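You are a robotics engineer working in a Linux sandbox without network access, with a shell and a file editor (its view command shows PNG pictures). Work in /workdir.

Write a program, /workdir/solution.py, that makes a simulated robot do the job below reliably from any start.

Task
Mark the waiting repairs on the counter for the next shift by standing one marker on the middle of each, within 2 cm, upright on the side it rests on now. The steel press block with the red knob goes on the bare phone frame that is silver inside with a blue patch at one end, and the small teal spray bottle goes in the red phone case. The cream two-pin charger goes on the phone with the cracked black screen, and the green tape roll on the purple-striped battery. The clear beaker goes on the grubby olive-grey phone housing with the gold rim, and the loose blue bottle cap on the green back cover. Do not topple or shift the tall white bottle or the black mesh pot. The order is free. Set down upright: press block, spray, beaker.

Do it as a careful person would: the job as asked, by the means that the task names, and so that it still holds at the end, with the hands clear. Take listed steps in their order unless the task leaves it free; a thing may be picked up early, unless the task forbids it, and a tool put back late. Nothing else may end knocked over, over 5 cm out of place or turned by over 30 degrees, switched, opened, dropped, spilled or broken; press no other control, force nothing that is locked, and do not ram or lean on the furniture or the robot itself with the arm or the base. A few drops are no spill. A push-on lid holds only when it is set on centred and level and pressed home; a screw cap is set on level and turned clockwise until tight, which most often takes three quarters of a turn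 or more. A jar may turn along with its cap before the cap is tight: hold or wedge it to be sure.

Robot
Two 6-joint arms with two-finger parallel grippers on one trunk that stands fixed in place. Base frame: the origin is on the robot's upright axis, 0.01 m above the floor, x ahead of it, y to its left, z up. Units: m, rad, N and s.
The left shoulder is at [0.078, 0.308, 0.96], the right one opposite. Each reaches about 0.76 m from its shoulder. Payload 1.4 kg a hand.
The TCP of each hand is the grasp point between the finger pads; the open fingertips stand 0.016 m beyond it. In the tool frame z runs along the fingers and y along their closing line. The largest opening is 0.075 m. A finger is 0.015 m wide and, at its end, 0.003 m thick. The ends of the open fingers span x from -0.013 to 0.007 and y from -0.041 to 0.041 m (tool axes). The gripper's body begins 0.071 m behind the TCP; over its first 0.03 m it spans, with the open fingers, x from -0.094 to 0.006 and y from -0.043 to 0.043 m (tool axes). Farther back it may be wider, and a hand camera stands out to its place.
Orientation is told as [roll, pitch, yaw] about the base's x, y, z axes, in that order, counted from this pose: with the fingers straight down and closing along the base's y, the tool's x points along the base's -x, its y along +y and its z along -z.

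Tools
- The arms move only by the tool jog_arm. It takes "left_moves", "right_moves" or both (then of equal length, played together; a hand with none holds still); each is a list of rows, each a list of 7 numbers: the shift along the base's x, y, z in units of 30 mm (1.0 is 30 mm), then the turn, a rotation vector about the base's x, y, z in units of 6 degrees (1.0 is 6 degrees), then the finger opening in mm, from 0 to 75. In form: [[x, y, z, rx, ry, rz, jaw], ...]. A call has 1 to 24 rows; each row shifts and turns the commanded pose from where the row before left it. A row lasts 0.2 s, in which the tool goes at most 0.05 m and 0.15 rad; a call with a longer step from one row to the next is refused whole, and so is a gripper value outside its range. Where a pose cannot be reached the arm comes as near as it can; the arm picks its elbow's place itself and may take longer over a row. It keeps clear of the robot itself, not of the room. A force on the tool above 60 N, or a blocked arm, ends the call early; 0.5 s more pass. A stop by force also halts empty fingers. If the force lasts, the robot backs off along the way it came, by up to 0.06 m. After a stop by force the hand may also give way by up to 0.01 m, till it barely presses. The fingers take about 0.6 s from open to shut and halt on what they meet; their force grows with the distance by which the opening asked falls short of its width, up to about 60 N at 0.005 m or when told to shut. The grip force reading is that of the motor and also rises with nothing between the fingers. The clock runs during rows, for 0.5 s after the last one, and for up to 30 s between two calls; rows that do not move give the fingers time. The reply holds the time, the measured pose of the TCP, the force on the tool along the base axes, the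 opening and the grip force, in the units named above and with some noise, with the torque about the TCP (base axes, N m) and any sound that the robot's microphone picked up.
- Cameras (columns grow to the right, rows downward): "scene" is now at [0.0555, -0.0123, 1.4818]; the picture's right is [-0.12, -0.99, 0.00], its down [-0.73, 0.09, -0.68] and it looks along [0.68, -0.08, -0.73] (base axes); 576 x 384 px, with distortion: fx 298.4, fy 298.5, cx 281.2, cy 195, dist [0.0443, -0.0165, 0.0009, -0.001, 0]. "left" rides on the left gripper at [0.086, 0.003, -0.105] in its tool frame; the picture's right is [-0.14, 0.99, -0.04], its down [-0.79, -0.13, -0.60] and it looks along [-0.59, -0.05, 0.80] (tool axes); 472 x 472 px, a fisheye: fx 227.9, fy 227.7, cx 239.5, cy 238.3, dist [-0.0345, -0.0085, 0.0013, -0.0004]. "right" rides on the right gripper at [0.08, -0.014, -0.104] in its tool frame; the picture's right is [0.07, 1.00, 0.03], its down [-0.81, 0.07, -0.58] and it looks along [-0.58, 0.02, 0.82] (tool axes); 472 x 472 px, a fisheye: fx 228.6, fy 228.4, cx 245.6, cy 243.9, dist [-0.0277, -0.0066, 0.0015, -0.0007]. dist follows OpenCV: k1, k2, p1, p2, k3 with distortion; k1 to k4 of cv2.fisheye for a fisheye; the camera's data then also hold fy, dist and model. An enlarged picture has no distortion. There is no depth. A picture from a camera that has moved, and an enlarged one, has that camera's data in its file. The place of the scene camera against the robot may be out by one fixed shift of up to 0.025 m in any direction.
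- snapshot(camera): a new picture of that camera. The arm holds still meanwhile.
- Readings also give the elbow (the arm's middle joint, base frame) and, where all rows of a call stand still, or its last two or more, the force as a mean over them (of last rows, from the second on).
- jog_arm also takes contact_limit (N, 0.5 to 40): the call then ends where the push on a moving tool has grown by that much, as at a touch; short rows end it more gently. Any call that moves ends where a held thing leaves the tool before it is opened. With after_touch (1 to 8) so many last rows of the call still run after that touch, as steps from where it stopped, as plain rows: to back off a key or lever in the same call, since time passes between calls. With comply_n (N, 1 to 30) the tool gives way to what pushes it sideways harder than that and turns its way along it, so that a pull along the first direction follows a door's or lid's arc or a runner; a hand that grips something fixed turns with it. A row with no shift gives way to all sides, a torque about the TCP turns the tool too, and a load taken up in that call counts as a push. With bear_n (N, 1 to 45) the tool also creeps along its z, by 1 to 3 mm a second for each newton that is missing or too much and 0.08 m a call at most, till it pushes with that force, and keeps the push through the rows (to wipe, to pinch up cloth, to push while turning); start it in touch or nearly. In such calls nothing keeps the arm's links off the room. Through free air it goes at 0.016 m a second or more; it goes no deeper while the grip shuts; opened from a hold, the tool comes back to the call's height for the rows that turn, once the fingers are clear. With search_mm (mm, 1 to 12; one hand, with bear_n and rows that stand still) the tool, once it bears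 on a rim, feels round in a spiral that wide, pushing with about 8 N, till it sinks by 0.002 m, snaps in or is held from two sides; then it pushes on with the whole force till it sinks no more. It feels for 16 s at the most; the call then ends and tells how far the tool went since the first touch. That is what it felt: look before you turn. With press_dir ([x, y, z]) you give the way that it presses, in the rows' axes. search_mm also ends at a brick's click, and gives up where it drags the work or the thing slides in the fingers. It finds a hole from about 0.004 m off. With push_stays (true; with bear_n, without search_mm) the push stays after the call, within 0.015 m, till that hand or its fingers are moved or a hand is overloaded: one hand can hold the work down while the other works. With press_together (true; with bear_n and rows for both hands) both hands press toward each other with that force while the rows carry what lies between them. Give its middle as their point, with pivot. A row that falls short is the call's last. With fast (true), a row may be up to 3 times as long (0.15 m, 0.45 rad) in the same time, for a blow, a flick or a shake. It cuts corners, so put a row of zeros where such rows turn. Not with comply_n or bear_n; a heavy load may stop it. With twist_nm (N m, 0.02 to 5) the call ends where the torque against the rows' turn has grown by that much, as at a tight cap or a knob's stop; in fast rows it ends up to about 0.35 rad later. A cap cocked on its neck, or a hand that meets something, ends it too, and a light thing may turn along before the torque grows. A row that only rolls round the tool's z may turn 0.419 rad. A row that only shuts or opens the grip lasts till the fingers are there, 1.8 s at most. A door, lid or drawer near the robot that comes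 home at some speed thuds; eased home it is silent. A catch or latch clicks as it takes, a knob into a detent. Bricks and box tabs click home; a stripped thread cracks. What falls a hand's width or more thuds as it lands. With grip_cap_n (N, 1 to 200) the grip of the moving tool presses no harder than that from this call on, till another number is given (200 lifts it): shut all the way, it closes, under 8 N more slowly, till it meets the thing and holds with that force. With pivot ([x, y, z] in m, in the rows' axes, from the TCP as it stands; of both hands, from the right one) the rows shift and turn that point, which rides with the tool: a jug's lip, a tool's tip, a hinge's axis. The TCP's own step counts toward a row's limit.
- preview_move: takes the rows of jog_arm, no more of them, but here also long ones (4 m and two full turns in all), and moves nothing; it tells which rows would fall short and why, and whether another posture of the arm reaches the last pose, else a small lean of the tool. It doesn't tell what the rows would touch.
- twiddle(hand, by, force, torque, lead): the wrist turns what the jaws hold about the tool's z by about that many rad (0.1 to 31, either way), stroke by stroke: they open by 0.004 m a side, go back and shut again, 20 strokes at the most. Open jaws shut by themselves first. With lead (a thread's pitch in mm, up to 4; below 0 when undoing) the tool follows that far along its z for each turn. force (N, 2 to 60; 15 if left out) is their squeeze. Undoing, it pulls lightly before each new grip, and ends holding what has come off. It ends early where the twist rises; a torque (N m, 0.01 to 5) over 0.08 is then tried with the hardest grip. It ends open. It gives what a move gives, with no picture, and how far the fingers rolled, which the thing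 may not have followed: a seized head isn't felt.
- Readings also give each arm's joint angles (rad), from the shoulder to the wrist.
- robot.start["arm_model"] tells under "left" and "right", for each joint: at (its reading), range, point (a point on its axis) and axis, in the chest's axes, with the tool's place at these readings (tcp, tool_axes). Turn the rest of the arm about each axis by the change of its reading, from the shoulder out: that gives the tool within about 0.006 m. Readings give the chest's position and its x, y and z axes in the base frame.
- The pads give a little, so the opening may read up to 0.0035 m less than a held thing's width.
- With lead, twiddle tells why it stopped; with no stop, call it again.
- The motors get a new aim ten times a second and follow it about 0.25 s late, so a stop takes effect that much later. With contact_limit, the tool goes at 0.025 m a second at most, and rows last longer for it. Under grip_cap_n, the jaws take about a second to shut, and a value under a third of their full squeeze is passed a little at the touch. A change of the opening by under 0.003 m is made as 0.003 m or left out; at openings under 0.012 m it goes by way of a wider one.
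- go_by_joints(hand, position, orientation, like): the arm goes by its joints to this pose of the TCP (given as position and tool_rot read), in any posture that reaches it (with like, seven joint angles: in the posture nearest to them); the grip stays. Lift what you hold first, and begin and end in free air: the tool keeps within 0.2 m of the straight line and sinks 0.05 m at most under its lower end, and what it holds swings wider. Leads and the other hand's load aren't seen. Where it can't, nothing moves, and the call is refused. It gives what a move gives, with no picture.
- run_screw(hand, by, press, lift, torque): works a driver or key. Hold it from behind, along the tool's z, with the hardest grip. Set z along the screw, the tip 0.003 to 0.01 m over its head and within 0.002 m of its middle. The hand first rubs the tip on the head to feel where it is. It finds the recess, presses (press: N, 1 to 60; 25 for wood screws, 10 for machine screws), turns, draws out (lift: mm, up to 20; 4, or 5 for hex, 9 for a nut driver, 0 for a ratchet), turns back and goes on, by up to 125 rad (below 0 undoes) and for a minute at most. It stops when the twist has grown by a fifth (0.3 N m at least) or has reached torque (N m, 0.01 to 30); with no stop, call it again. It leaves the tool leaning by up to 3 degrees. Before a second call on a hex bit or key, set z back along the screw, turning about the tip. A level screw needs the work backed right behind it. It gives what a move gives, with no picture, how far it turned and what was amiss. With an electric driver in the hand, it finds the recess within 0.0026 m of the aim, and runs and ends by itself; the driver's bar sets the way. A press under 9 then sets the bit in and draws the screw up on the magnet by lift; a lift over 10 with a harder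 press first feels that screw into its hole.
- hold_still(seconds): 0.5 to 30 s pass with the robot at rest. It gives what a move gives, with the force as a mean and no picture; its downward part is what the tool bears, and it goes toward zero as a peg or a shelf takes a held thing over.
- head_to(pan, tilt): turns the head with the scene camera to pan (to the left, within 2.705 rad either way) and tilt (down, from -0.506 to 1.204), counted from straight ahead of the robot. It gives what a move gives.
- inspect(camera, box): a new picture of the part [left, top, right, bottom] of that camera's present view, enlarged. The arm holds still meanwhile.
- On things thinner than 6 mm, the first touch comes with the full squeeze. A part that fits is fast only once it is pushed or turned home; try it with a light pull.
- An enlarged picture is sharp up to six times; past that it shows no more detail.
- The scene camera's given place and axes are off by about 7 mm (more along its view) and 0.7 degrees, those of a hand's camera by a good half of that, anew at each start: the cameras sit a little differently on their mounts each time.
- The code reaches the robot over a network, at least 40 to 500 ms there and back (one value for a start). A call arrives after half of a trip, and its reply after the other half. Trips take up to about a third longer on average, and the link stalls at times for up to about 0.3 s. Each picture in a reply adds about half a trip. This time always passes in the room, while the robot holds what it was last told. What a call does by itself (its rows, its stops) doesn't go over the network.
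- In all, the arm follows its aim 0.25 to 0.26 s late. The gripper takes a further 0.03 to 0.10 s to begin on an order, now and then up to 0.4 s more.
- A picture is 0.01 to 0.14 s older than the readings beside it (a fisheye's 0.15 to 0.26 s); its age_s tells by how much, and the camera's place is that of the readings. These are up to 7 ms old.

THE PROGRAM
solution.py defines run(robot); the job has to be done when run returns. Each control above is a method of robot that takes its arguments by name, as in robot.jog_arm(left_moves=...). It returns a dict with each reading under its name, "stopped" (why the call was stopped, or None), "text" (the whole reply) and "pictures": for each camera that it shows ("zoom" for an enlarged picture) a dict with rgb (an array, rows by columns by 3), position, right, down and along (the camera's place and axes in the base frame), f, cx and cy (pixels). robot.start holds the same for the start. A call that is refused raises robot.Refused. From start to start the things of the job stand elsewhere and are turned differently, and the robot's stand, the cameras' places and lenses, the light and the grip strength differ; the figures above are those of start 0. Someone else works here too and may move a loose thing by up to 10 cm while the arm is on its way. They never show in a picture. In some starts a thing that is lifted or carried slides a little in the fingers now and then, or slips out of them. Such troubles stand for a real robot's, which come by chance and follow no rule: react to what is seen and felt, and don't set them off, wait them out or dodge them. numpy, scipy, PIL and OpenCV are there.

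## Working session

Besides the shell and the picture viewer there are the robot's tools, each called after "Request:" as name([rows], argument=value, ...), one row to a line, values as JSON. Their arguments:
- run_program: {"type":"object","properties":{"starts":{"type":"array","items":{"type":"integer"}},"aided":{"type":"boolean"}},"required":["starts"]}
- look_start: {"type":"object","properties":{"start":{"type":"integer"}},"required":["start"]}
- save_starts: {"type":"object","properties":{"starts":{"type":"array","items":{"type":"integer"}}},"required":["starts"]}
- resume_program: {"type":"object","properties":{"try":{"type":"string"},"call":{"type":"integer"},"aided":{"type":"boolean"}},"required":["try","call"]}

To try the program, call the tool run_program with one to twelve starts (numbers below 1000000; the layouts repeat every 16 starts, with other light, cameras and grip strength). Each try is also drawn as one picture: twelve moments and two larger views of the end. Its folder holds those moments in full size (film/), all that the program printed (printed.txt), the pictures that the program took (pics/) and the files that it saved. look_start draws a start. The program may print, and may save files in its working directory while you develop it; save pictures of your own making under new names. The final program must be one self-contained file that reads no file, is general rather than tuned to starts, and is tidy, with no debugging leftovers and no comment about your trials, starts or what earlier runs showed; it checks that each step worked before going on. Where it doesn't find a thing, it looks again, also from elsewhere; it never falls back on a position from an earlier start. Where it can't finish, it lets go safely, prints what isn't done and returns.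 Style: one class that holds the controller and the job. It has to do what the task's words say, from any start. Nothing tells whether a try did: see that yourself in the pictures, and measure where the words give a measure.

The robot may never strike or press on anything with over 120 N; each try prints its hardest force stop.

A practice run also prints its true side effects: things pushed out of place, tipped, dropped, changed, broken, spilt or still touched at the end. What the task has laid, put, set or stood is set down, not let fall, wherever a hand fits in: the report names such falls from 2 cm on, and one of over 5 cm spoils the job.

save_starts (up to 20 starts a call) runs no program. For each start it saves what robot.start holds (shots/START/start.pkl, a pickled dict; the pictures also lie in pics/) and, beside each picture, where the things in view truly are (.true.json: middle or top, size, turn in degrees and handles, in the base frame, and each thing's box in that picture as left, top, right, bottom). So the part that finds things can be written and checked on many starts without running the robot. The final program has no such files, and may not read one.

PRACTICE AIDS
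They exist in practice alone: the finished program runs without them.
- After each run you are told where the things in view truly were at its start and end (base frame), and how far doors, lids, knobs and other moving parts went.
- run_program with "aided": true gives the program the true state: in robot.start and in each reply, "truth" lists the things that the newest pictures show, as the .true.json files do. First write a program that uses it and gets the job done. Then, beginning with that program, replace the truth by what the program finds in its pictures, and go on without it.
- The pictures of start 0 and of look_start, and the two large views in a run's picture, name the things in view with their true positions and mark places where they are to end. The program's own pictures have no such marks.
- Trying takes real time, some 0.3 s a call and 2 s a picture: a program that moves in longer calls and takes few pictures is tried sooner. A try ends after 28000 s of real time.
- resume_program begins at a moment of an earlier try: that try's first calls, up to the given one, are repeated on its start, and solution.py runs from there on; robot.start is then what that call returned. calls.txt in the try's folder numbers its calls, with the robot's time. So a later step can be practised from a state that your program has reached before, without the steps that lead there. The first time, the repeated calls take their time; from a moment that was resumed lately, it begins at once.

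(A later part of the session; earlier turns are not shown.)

Request:
run_program(starts=[1008,1009,1010,1011,1012,1013,1014,1015])

```text
start 1008: the program ran to its end; ended at 421 s after 277 calls; force stops 0; side effects: none; picture: runs/024_start1008/film.png
truly, at the start (base frame, m): display press block middle [0.553, 0.067, 0.815], turned -86.0 degrees; blue phone frame middle [0.637, 0.111, 0.794], turned -3.0 degrees; water bottle cap middle [0.473, -0.28, 0.798], turned -132.0 degrees; phone back cover middle [0.47, -0.368, 0.793], turned -95.0 degrees; insulating tape middle [0.607, -0.42, 0.8], turned 8.0 degrees; purple-striped phone battery middle [0.652, -0.242, 0.793], turned -10.0 degrees; phone charger middle [0.389, -0.275, 0.802], turned -91.0 degrees; cracked phone middle [0.489, -0.055, 0.795], turned -80.0 degrees; screen cleaner spray middle [0.446, 0.015, 0.852], turned 116.0 degrees; phone case middle [0.63, -0.079, 0.795], turned 1.0 degrees; lab beaker middle [0.473, 0.09, 0.838], turned -23.0 degrees; old phone housing middle [0.462, 0.248, 0.794], turned -17.0 degrees; distilled water bottle middle [0.803, -0.157, 0.878], turned -151.0 degrees; pen pot middle [0.574, 0.345, 0.842], turned 15.0 degrees; phone back cover middle [0.494, -0.183, 0.805], turned 82.0 degrees; flat display box middle [0.498, -0.179, 0.796], turned -97.0 degrees
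truly, at the end (base frame, m): display press block middle [0.646, 0.108, 0.821], turned -66.0 degrees; blue phone frame middle [0.637, 0.111, 0.794], turned -3.0 degrees; water bottle cap middle [0.468, -0.368, 0.804], turned -127.0 degrees; phone back cover middle [0.47, -0.368, 0.793], turned -95.0 degrees; insulating tape middle [0.654, -0.243, 0.805], turned 3.0 degrees; purple-striped phone battery middle [0.652, -0.242, 0.793], turned -10.0 degrees; phone charger middle [0.487, -0.059, 0.811], turned -114.0 degrees; cracked phone middle [0.489, -0.055, 0.795], turned -80.0 degrees; screen cleaner spray middle [0.633, -0.079, 0.853], turned 100.0 degrees; phone case middle [0.63, -0.079, 0.795], turned 1.0 degrees; lab beaker middle [0.461, 0.247, 0.841], turned 4.0 degrees; old phone housing middle [0.463, 0.248, 0.794], turned -17.0 degrees; distilled water bottle middle [0.803, -0.157, 0.878], turned -151.0 degrees; pen pot middle [0.574, 0.345, 0.842], turned 15.0 degrees; square brass spacer middle [0.173, 0.633, 0.793], turned -15.0 degrees; charging board middle [0.158, 0.661, 0.791], turned -35.0 degrees
truly, parts that move: spray button slides from 0 (shut) to 5 (open) mm: -0 at the start, -0 to -0 on the way, -0 at the end; charger power button slides from 0 (shut) to 3 (open) mm: -0 at the start, -0 to -0 on the way, -0 at the end; drawer lock turns from 0 (shut) to 90 (open) degrees: -0 at the start, -0 to -0 on the way, -0 at the end; top drawer slides from 0 (shut) to 320 (open) mm: 0 at the start, 0 to 0 on the way, 0 at the end; pull-out work tray slides from 0 (shut) to 318 (open) mm: 0 at the start, 0 to 0 on the way, 0 at the end
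All six markers stand on their repairs.

start 1009: the program ran to its end; ended at 471 s after 315 calls; force stops 0; side effects: none; picture: runs/024_start1009/film.png
truly, at the start (base frame, m): display press block middle [0.616, 0.128, 0.825], turned -103.0 degrees; blue phone frame middle [0.709, 0.13, 0.803], turned 8.0 degrees; water bottle cap middle [0.587, -0.264, 0.808], turned -64.0 degrees; phone back cover middle [0.604, -0.365, 0.803], turned -82.0 degrees; insulating tape middle [0.737, -0.383, 0.809], turned 74.0 degrees; purple-striped phone battery middle [0.761, -0.215, 0.802], turned 0.0 degrees; phone charger middle [0.533, -0.27, 0.812], turned -91.0 degrees; cracked phone middle [0.579, -0.066, 0.804], turned -91.0 degrees; screen cleaner spray middle [0.567, 0.021, 0.861], turned 31.0 degrees; phone case middle [0.722, -0.06, 0.805], turned 5.0 degrees; lab beaker middle [0.523, 0.172, 0.847], turned -115.0 degrees; old phone housing middle [0.541, 0.315, 0.803], turned -96.0 degrees; distilled water bottle middle [0.897, -0.107, 0.887], turned -47.0 degrees; pen pot middle [0.782, 0.349, 0.85], turned 153.0 degrees; square brass spacer middle [0.163, 0.587, 0.802], turned -7.0 degrees; display flex cable middle [0.234, 0.638, 0.8], turned -87.0 degrees
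truly, at the end (base frame, m): display press block middle [0.717, 0.13, 0.83], turned -97.0 degrees; blue phone frame middle [0.711, 0.13, 0.803], turned 7.0 degrees; water bottle cap middle [0.608, -0.363, 0.814], turned -80.0 degrees; phone back cover middle [0.604, -0.365, 0.803], turned -82.0 degrees; insulating tape middle [0.771, -0.213, 0.814], turned 58.0 degrees; purple-striped phone battery middle [0.761, -0.215, 0.802], turned 0.0 degrees; phone charger middle [0.576, -0.068, 0.82], turned -155.0 degrees; cracked phone middle [0.579, -0.066, 0.804], turned -91.0 degrees; screen cleaner spray middle [0.724, -0.06, 0.862], turned 17.0 degrees; phone case middle [0.722, -0.06, 0.805], turned 5.0 degrees; lab beaker middle [0.541, 0.315, 0.85], turned -151.0 degrees; old phone housing middle [0.541, 0.315, 0.803], turned -96.0 degrees; distilled water bottle middle [0.897, -0.107, 0.887], turned -47.0 degrees; pen pot middle [0.782, 0.349, 0.85], turned 153.0 degrees; square brass spacer middle [0.163, 0.587, 0.802], turned -7.0 degrees; charging board middle [0.144, 0.612, 0.801], turned -27.0 degrees
truly, parts that move: spray button slides from 0 (shut) to 5 (open) mm: -0 at the start, -0 to -0 on the way, -0 at the end; drawer lock turns from 0 (shut) to 90 (open) degrees: -0 at the start, -0 to -0 on the way, -0 at the end; pull-out work tray slides from 0 (shut) to 318 (open) mm: 0 at the start, 0 to 0 on the way, 0 at the end
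beaker: it slipped out of the fingers
beaker: something has been moved
All six markers stand on their repairs.

start 1010: the program ran to its end; ended at 409 s after 272 calls; force stops 0; side effects: none; picture: runs/024_start1010/film.png
truly, at the start (base frame, m): display press block middle [0.552, 0.171, 0.83], turned -166.0 degrees; blue phone frame middle [0.661, 0.164, 0.809], turned -5.0 degrees; water bottle cap middle [0.502, -0.212, 0.813], turned -97.0 degrees; phone back cover middle [0.497, -0.298, 0.808], turned -87.0 degrees; insulating tape middle [0.641, -0.271, 0.815], turned -112.0 degrees; purple-striped phone battery middle [0.674, -0.167, 0.808], turned -2.0 degrees; phone charger middle [0.434, -0.201, 0.817], turned -110.0 degrees; cracked phone middle [0.506, 0.001, 0.81], turned -97.0 degrees; screen cleaner spray middle [0.474, 0.11, 0.867], turned 6.0 degrees; phone case middle [0.644, -0.014, 0.81], turned -2.0 degrees; lab beaker middle [0.44, 0.188, 0.853], turned 9.0 degrees; old phone housing middle [0.505, 0.368, 0.809], turned -152.0 degrees; distilled water bottle middle [0.836, -0.057, 0.893], turned -111.0 degrees; pen pot middle [0.637, 0.304, 0.857], turned -54.0 degrees; spray button middle [0.474, 0.11, 0.94], slid to -0.0 (shut 0.0, open 0.005); phone back cover middle [0.507, -0.114, 0.82], turned 85.0 degrees
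truly, at the end (base frame, m): display press block middle [0.669, 0.162, 0.836], turned -162.0 degrees; blue phone frame middle [0.661, 0.164, 0.809], turned -5.0 degrees; water bottle cap middle [0.5, -0.298, 0.819], turned -97.0 degrees; phone back cover middle [0.497, -0.298, 0.808], turned -87.0 degrees; insulating tape middle [0.675, -0.166, 0.82], turned -106.0 degrees; purple-striped phone battery middle [0.674, -0.167, 0.808], turned -2.0 degrees; phone charger middle [0.507, 0.002, 0.826], turned -164.0 degrees; cracked phone middle [0.506, 0.001, 0.81], turned -97.0 degrees; screen cleaner spray middle [0.647, -0.013, 0.868], turned -5.0 degrees; phone case middle [0.644, -0.014, 0.81], turned -2.0 degrees; lab beaker middle [0.505, 0.366, 0.856], turned 28.0 degrees; old phone housing middle [0.505, 0.368, 0.809], turned -152.0 degrees; distilled water bottle middle [0.836, -0.057, 0.893], turned -111.0 degrees; pen pot middle [0.637, 0.304, 0.857], turned -54.0 degrees; crumpled clear wrapper middle [0.113, 0.731, 0.812], its own corners [[0.05, 0.78, 0.813], [0.09, 0.713, 0.838], [0.177, 0.682, 0.812], [0.134, 0.739, 0.833]], 80% lying open; display flex cable middle [0.217, 0.728, 0.806], turned -92.0 degrees
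truly, parts that move: spray button slides from 0 (shut) to 5 (open) mm: -0 at the start, -0 to -0 on the way, -0 at the end; charger power button slides from 0 (shut) to 3 (open) mm: -0 at the start, -0 to -0 on the way, -0 at the end; top drawer slides from 0 (shut) to 320 (open) mm: 0 at the start, 0 to 0 on the way, 0 at the end; drawer lock turns from 0 (shut) to 90 (open) degrees: -0 at the start, -0 to -0 on the way, -0 at the end
All six markers stand on their repairs.

start 1011: the program ran to its end; ended at 433 s after 274 calls; force stops 0; side effects: none; picture: runs/024_start1011/film.png
truly, at the start (base frame, m): display press block middle [0.556, 0.13, 0.835], turned 160.0 degrees; blue phone frame middle [0.672, 0.13, 0.814], turned -7.0 degrees; water bottle cap middle [0.486, -0.243, 0.818], turned -149.0 degrees; phone back cover middle [0.472, -0.328, 0.813], turned -98.0 degrees; insulating tape middle [0.613, -0.323, 0.819], turned 114.0 degrees; purple-striped phone battery middle [0.65, -0.207, 0.812], turned 160.0 degrees; phone charger middle [0.386, -0.268, 0.822], turned -83.0 degrees; cracked phone middle [0.503, -0.028, 0.814], turned -103.0 degrees; screen cleaner spray middle [0.458, 0.065, 0.871], turned -55.0 degrees; phone case middle [0.647, -0.055, 0.815], turned -6.0 degrees; lab beaker middle [0.462, 0.159, 0.857], turned -87.0 degrees; old phone housing middle [0.533, 0.308, 0.813], turned 100.0 degrees; distilled water bottle middle [0.86, -0.142, 0.897], turned -90.0 degrees; pen pot middle [0.788, 0.321, 0.859], turned 116.0 degrees; phone back cover middle [0.504, -0.145, 0.824], turned 81.0 degrees; spray button middle [0.458, 0.065, 0.945], slid to -0.0 (shut 0.0, open 0.005)
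truly, at the end (base frame, m): display press block middle [0.675, 0.133, 0.84], turned 166.0 degrees; blue phone frame middle [0.672, 0.13, 0.814], turned -7.0 degrees; water bottle cap middle [0.474, -0.329, 0.824], turned -119.0 degrees; phone back cover middle [0.472, -0.328, 0.813], turned -98.0 degrees; insulating tape middle [0.654, -0.207, 0.824], turned 138.0 degrees; purple-striped phone battery middle [0.65, -0.207, 0.812], turned 160.0 degrees; phone charger middle [0.5, -0.028, 0.83], turned -168.0 degrees; cracked phone middle [0.503, -0.028, 0.814], turned -103.0 degrees; screen cleaner spray middle [0.651, -0.055, 0.873], turned -72.0 degrees; phone case middle [0.647, -0.055, 0.815], turned -6.0 degrees; lab beaker middle [0.537, 0.306, 0.862], turned -68.0 degrees; old phone housing middle [0.533, 0.308, 0.813], turned 100.0 degrees; distilled water bottle middle [0.86, -0.142, 0.897], turned -90.0 degrees; pen pot middle [0.788, 0.321, 0.859], turned 116.0 degrees; display flex cable middle [0.279, 0.717, 0.811], turned -96.0 degrees; drawer key middle [0.429, -0.515, 0.811], turned -86.0 degrees
truly, parts that move: spray button slides from 0 (shut) to 5 (open) mm: -0 at the start, -0 to -0 on the way, -0 at the end; charger power button slides from 0 (shut) to 3 (open) mm: -0 at the start, -0 to -0 on the way, -0 at the end; top drawer slides from 0 (shut) to 320 (open) mm: 0 at the start, 0 to 0 on the way, 0 at the end; drawer lock turns from 0 (shut) to 90 (open) degrees: -0 at the start, -0 to -0 on the way, -0 at the end; pull-out work tray slides from 0 (shut) to 318 (open) mm: 0 at the start, 0 to 0 on the way, 0 at the end
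All six markers stand on their repairs.

start 1012: the program ran to its end; ended at 499 s after 340 calls; force stops 0; side effects: none; picture: runs/024_start1012/film.png
truly, at the start (base frame, m): display press block middle [0.573, 0.249, 0.825], turned -67.0 degrees; blue phone frame middle [0.707, 0.247, 0.803], turned 3.0 degrees; water bottle cap middle [0.578, -0.16, 0.808], turned -49.0 degrees; phone back cover middle [0.595, -0.26, 0.803], turned -91.0 degrees; insulating tape middle [0.744, -0.22, 0.809], turned 28.0 degrees; purple-striped phone battery middle [0.738, -0.097, 0.802], turned 6.0 degrees; phone charger middle [0.516, -0.165, 0.812], turned -79.0 degrees; cracked phone middle [0.562, 0.053, 0.804], turned -76.0 degrees; screen cleaner spray middle [0.492, 0.114, 0.861], turned -9.0 degrees; phone case middle [0.708, 0.044, 0.805], turned 5.0 degrees; lab beaker middle [0.493, 0.208, 0.847], turned 86.0 degrees; old phone housing middle [0.489, 0.382, 0.803], turned 43.0 degrees; distilled water bottle middle [0.942, 0.006, 0.887], turned -138.0 degrees; pen pot middle [0.753, 0.481, 0.85], turned -67.0 degrees; spray button middle [0.492, 0.114, 0.935], slid to -0.0 (shut 0.0, open 0.005); square brass spacer middle [0.131, 0.68, 0.802], turned -5.0 degrees
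truly, at the end (base frame, m): display press block middle [0.713, 0.247, 0.828], turned -84.0 degrees; blue phone frame middle [0.71, 0.246, 0.803], turned 3.0 degrees; water bottle cap middle [0.597, -0.263, 0.814], turned -8.0 degrees; phone back cover middle [0.597, -0.26, 0.803], turned -91.0 degrees; insulating tape middle [0.738, -0.097, 0.814], turned 59.0 degrees; purple-striped phone battery middle [0.738, -0.097, 0.802], turned 6.0 degrees; phone charger middle [0.563, 0.046, 0.82], turned -138.0 degrees; cracked phone middle [0.564, 0.047, 0.804], turned -74.0 degrees; screen cleaner spray middle [0.706, 0.044, 0.862], turned -18.0 degrees; phone case middle [0.703, 0.046, 0.804], turned 8.0 degrees; lab beaker middle [0.493, 0.379, 0.85], turned 81.0 degrees; old phone housing middle [0.489, 0.383, 0.803], turned 44.0 degrees; distilled water bottle middle [0.942, 0.006, 0.887], turned -138.0 degrees; pen pot middle [0.753, 0.481, 0.85], turned -67.0 degrees; bubble wrap sheet middle [0.27, 0.771, 0.8], its own corners [[0.164, 0.827, 0.8], [0.176, 0.697, 0.8], [0.375, 0.714, 0.8], [0.364, 0.844, 0.8]], 100% lying open; dusting brush middle [0.518, 0.512, 0.712], turned -150.0 degrees
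truly, parts that move: spray button slides from 0 (shut) to 5 (open) mm: -0 at the start, -0 to -0 on the way, -0 at the end; drawer lock turns from 0 (shut) to 90 (open) degrees: -0 at the start, -0 to -0 on the way, -0 at the end; charger power button slides from 0 (shut) to 3 (open) mm: -0 at the start, -0 to -0 on the way, -0 at the end; pull-out work tray slides from 0 (shut) to 318 (open) mm: 0 at the start, 0 to 0 on the way, 0 at the end
All six markers stand on their repairs.

start 1013: the program ran to its end; ended at 425 s after 285 calls; force stops 0; side effects: none; picture: runs/024_start1013/film.png
truly, at the start (base frame, m): display press block middle [0.616, 0.144, 0.827], turned 101.0 degrees; blue phone frame middle [0.746, 0.185, 0.806], turned -10.0 degrees; water bottle cap middle [0.532, -0.206, 0.81], turned -65.0 degrees; phone back cover middle [0.534, -0.29, 0.805], turned -77.0 degrees; insulating tape middle [0.693, -0.314, 0.812], turned -89.0 degrees; purple-striped phone battery middle [0.715, -0.19, 0.805], turned 86.0 degrees; phone charger middle [0.451, -0.238, 0.814], turned -112.0 degrees; cracked phone middle [0.559, -0.004, 0.806], turned -100.0 degrees; screen cleaner spray middle [0.518, 0.099, 0.864], turned 142.0 degrees; phone case middle [0.701, -0.033, 0.807], turned 2.0 degrees; lab beaker middle [0.53, 0.171, 0.85], turned -175.0 degrees; old phone housing middle [0.59, 0.328, 0.806], turned -4.0 degrees; distilled water bottle middle [0.851, -0.085, 0.89], turned -169.0 degrees; pen pot middle [0.809, 0.428, 0.85], turned -64.0 degrees; square brass spacer middle [0.264, 0.709, 0.805], turned -16.0 degrees; phone back cover middle [0.565, -0.115, 0.817], turned 81.0 degrees
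truly, at the end (base frame, m): display press block middle [0.748, 0.186, 0.835], turned 105.0 degrees; blue phone frame middle [0.746, 0.185, 0.806], turned -10.0 degrees; water bottle cap middle [0.539, -0.29, 0.816], turned -44.0 degrees; phone back cover middle [0.534, -0.29, 0.805], turned -77.0 degrees; insulating tape middle [0.718, -0.191, 0.816], turned -69.0 degrees; purple-striped phone battery middle [0.715, -0.19, 0.805], turned 86.0 degrees; phone charger middle [0.561, -0.002, 0.823], turned -150.0 degrees; cracked phone middle [0.559, -0.004, 0.806], turned -100.0 degrees; screen cleaner spray middle [0.704, -0.033, 0.865], turned 124.0 degrees; phone case middle [0.703, -0.032, 0.807], turned 2.0 degrees; lab beaker middle [0.592, 0.327, 0.853], turned -158.0 degrees; old phone housing middle [0.59, 0.328, 0.806], turned -4.0 degrees; distilled water bottle middle [0.851, -0.085, 0.89], turned -169.0 degrees; pen pot middle [0.809, 0.428, 0.85], turned -64.0 degrees; square brass spacer middle [0.264, 0.709, 0.805], turned -16.0 degrees; charging board middle [0.25, 0.737, 0.803], turned -36.0 degrees
truly, parts that move: spray button slides from 0 (shut) to 5 (open) mm: -0 at the start, -0 to -0 on the way, -0 at the end; drawer lock turns from 0 (shut) to 90 (open) degrees: -0 at the start, -0 to -0 on the way, -0 at the end; charger power button slides from 0 (shut) to 3 (open) mm: -0 at the start, -0 to -0 on the way, -0 at the end; pull-out work tray slides from 0 (shut) to 318 (open) mm: 0 at the start, 0 to 0 on the way, 0 at the end
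All six markers stand on their repairs.

start 1014: the program ran to its end; ended at 461 s after 303 calls; force stops 0; side effects: none; picture: runs/024_start1014/film.png
truly, at the start (base frame, m): display press block middle [0.564, 0.169, 0.827], turned 135.0 degrees; blue phone frame middle [0.657, 0.159, 0.806], turned 13.0 degrees; water bottle cap middle [0.498, -0.209, 0.81], turned -64.0 degrees; phone back cover middle [0.512, -0.308, 0.805], turned -90.0 degrees; insulating tape middle [0.653, -0.341, 0.812], turned 153.0 degrees; purple-striped phone battery middle [0.676, -0.172, 0.805], turned 1.0 degrees; phone charger middle [0.439, -0.212, 0.814], turned -79.0 degrees; cracked phone middle [0.519, -0.016, 0.806], turned -95.0 degrees; screen cleaner spray middle [0.492, 0.07, 0.864], turned -88.0 degrees; phone case middle [0.656, -0.027, 0.807], turned -2.0 degrees; lab beaker middle [0.466, 0.156, 0.85], turned -90.0 degrees; old phone housing middle [0.555, 0.382, 0.806], turned -107.0 degrees; distilled water bottle middle [0.853, -0.072, 0.89], turned -96.0 degrees; pen pot middle [0.782, 0.425, 0.85], turned -15.0 degrees; phone back cover middle [0.518, -0.124, 0.817], turned 84.0 degrees; flat display box middle [0.522, -0.12, 0.808], turned -95.0 degrees
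truly, at the end (base frame, m): display press block middle [0.667, 0.155, 0.833], turned 132.0 degrees; blue phone frame middle [0.663, 0.158, 0.806], turned 13.0 degrees; water bottle cap middle [0.515, -0.307, 0.816], turned -75.0 degrees; phone back cover middle [0.512, -0.308, 0.805], turned -90.0 degrees; insulating tape middle [0.68, -0.171, 0.816], turned 157.0 degrees; purple-striped phone battery middle [0.678, -0.171, 0.805], turned 0.0 degrees; phone charger middle [0.513, -0.02, 0.823], turned -162.0 degrees; cracked phone middle [0.519, -0.016, 0.806], turned -95.0 degrees; screen cleaner spray middle [0.663, -0.028, 0.865], turned -104.0 degrees; phone case middle [0.659, -0.025, 0.807], turned -2.0 degrees; lab beaker middle [0.559, 0.388, 0.855], turned -23.0 degrees; old phone housing middle [0.558, 0.384, 0.806], turned -107.0 degrees; distilled water bottle middle [0.853, -0.072, 0.89], turned -96.0 degrees; pen pot middle [0.782, 0.425, 0.85], turned -15.0 degrees; crumpled clear wrapper middle [0.147, 0.728, 0.808], its own corners [[0.089, 0.783, 0.811], [0.125, 0.718, 0.829], [0.206, 0.674, 0.81], [0.166, 0.734, 0.828]], 80% lying open; display flex cable middle [0.252, 0.727, 0.803], turned -93.0 degrees
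truly, parts that move: spray button slides from 0 (shut) to 5 (open) mm: -0 at the start, -0 to -0 on the way, -0 at the end; charger power button slides from 0 (shut) to 3 (open) mm: -0 at the start, -0 to -0 on the way, -0 at the end; drawer lock turns from 0 (shut) to 90 (open) degrees: -0 at the start, -0 to -0 on the way, -0 at the end; pull-out work tray slides from 0 (shut) to 318 (open) mm: 0 at the start, 0 to 0 on the way, 0 at the end
block: something has been moved
All six markers stand on their repairs.

start 1015: the program ran to its end; ended at 410 s after 279 calls; force stops 0; side effects: none; picture: runs/024_start1015/film.png
truly, at the start (base frame, m): display press block middle [0.538, 0.243, 0.825], turned 66.0 degrees; blue phone frame middle [0.638, 0.267, 0.804], turned 14.0 degrees; water bottle cap middle [0.536, -0.129, 0.808], turned -62.0 degrees; phone back cover middle [0.551, -0.215, 0.803], turned -80.0 degrees; insulating tape middle [0.7, -0.248, 0.809], turned 155.0 degrees; purple-striped phone battery middle [0.7, -0.061, 0.802], turned 19.0 degrees; phone charger middle [0.463, -0.134, 0.812], turned -93.0 degrees; cracked phone middle [0.518, 0.08, 0.804], turned -92.0 degrees; screen cleaner spray middle [0.479, 0.16, 0.861], turned -118.0 degrees; phone case middle [0.662, 0.082, 0.805], turned 5.0 degrees; lab beaker middle [0.435, 0.225, 0.847], turned 27.0 degrees; old phone housing middle [0.462, 0.464, 0.803], turned -36.0 degrees; distilled water bottle middle [0.805, 0.047, 0.887], turned -2.0 degrees; pen pot middle [0.699, 0.5, 0.848], turned -78.0 degrees; square brass spacer middle [0.079, 0.712, 0.803], turned -5.0 degrees; phone back cover middle [0.539, -0.034, 0.814], turned 92.0 degrees
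truly, at the end (base frame, m): display press block middle [0.643, 0.266, 0.831], turned 71.0 degrees; blue phone frame middle [0.638, 0.267, 0.804], turned 14.0 degrees; water bottle cap middle [0.553, -0.214, 0.814], turned -20.0 degrees; phone back cover middle [0.551, -0.215, 0.803], turned -80.0 degrees; insulating tape middle [0.699, -0.06, 0.814], turned -176.0 degrees; purple-striped phone battery middle [0.7, -0.061, 0.802], turned 19.0 degrees; phone charger middle [0.514, 0.077, 0.82], turned -134.0 degrees; cracked phone middle [0.518, 0.08, 0.804], turned -92.0 degrees; screen cleaner spray middle [0.667, 0.08, 0.863], turned -119.0 degrees; phone case middle [0.664, 0.081, 0.805], turned 5.0 degrees; lab beaker middle [0.462, 0.467, 0.85], turned 55.0 degrees; old phone housing middle [0.462, 0.465, 0.803], turned -36.0 degrees; distilled water bottle middle [0.805, 0.047, 0.887], turned -2.0 degrees; pen pot middle [0.699, 0.5, 0.848], turned -78.0 degrees; bubble wrap sheet middle [0.217, 0.804, 0.8], its own corners [[0.111, 0.859, 0.8], [0.123, 0.73, 0.8], [0.322, 0.748, 0.8], [0.31, 0.878, 0.8]], 100% lying open; dusting brush middle [0.468, 0.547, 0.713], turned -149.0 degrees
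truly, parts that move: spray button slides from 0 (shut) to 5 (open) mm: -0 at the start, -0 to -0 on the way, -0 at the end; charger power button slides from 0 (shut) to 3 (open) mm: -0 at the start, -0 to -0 on the way, -0 at the end; drawer lock turns from 0 (shut) to 90 (open) degrees: -0 at the start, -0 to -0 on the way, -0 at the end; pull-out work tray slides from 0 (shut) to 318 (open) mm: 0 at the start, 0 to 0 on the way, 0 at the end
All six markers stand on their repairs.
```

View /workdir/runs/024_start1009/film.png

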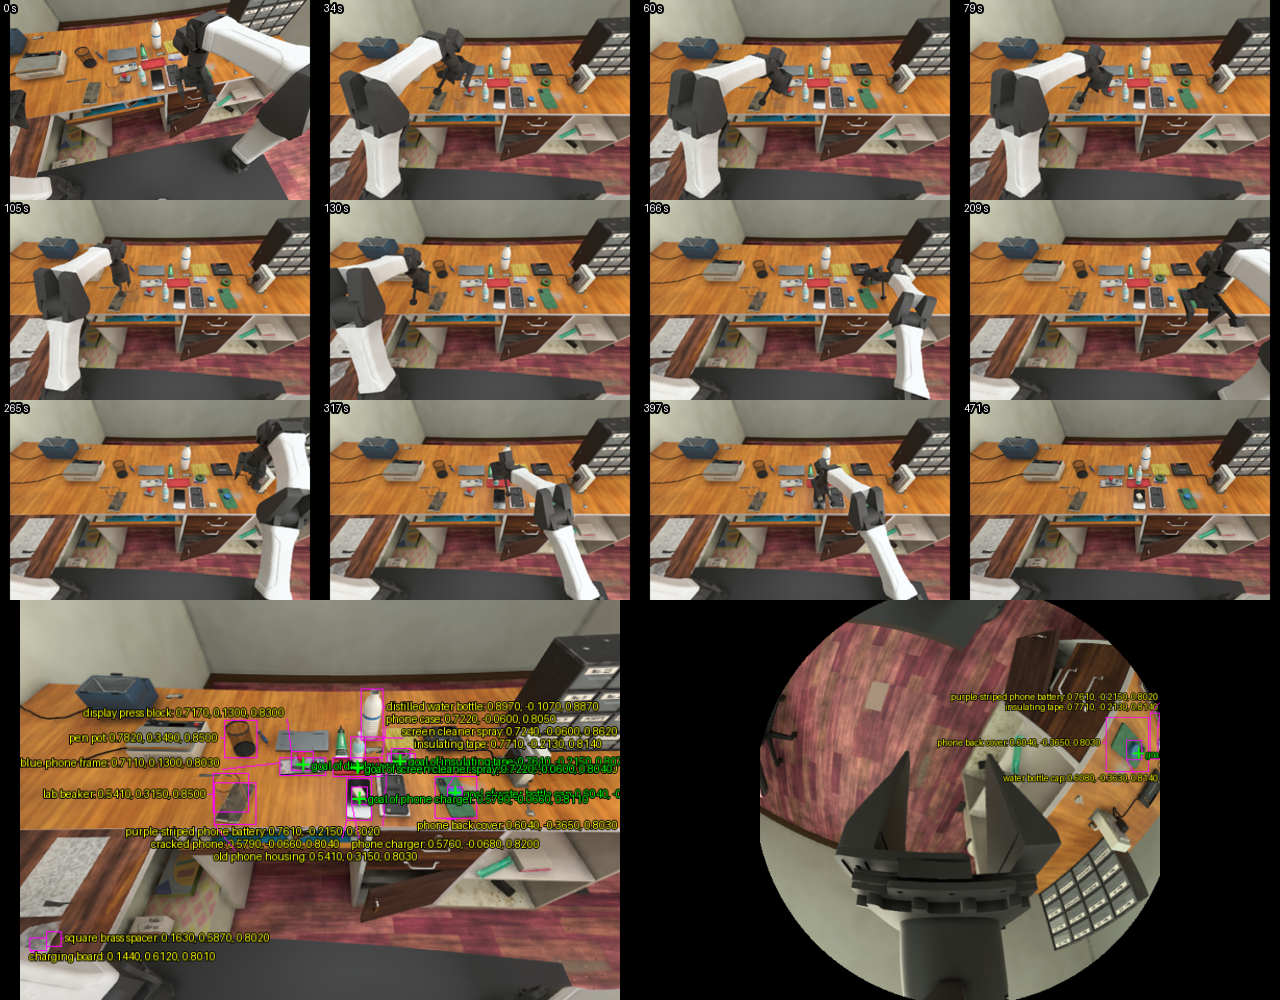

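View /workdir/runs/024_start1014/film.png

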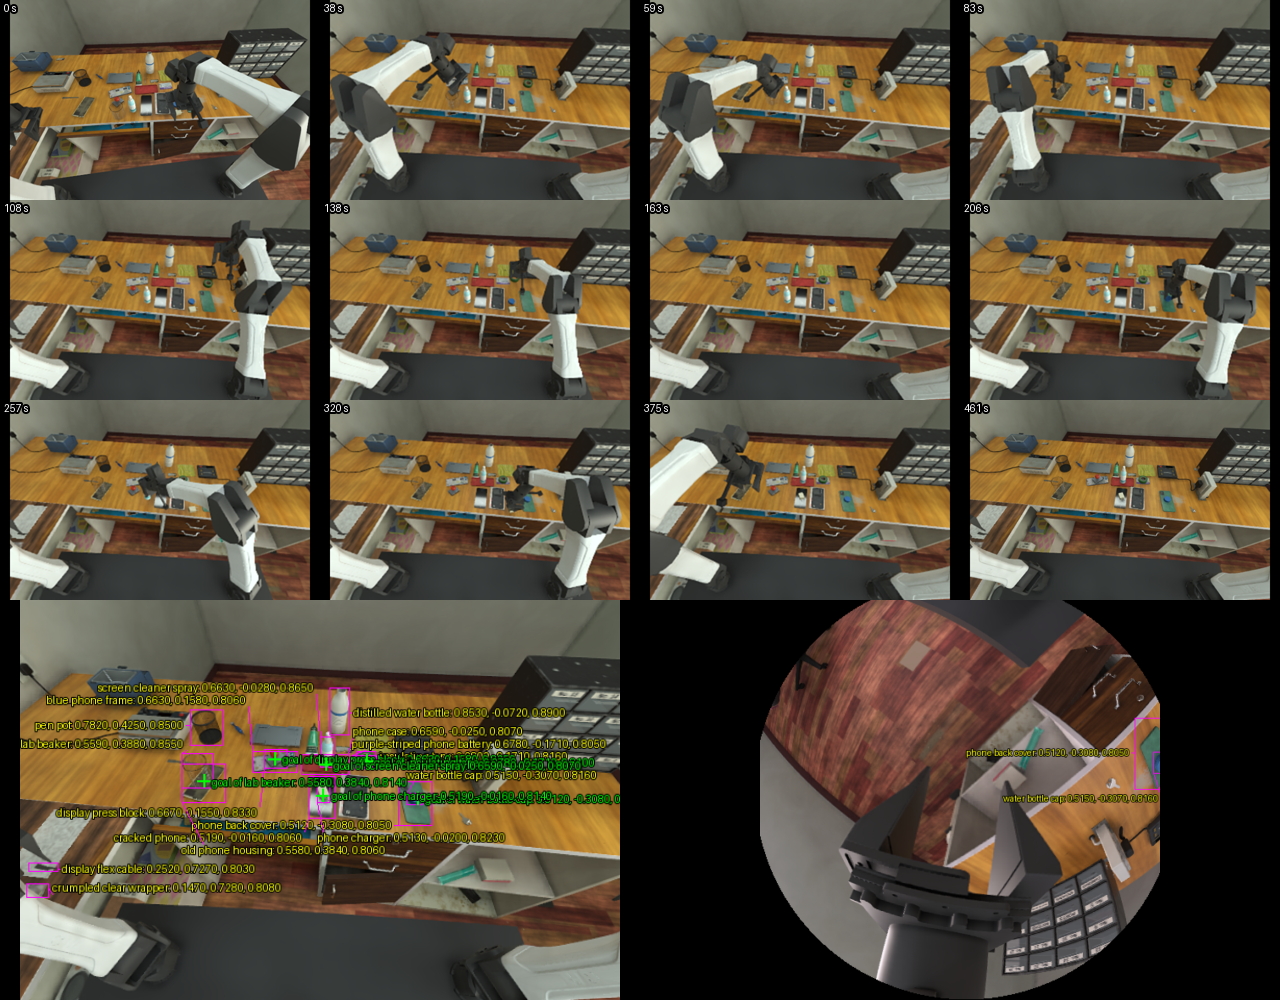

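```bash
cd /workdir && ls runs/024_start1009 runs/024_start1009/film && cat runs/024_start1009/printed.txt
```

```text
runs/024_start1009:
calls.txt
film
film.png
pics
printed.txt
solution.py

runs/024_start1009/film:
00_0s.png
01_34s.png
02_60s.png
03_79s.png
04_105s.png
05_130s.png
06_166s.png
07_209s.png
08_265s.png
09_317s.png
10_397s.png
11_471s.png
beaker: it slipped out of the fingers
beaker: something has been moved
All six markers stand on their repairs.
```

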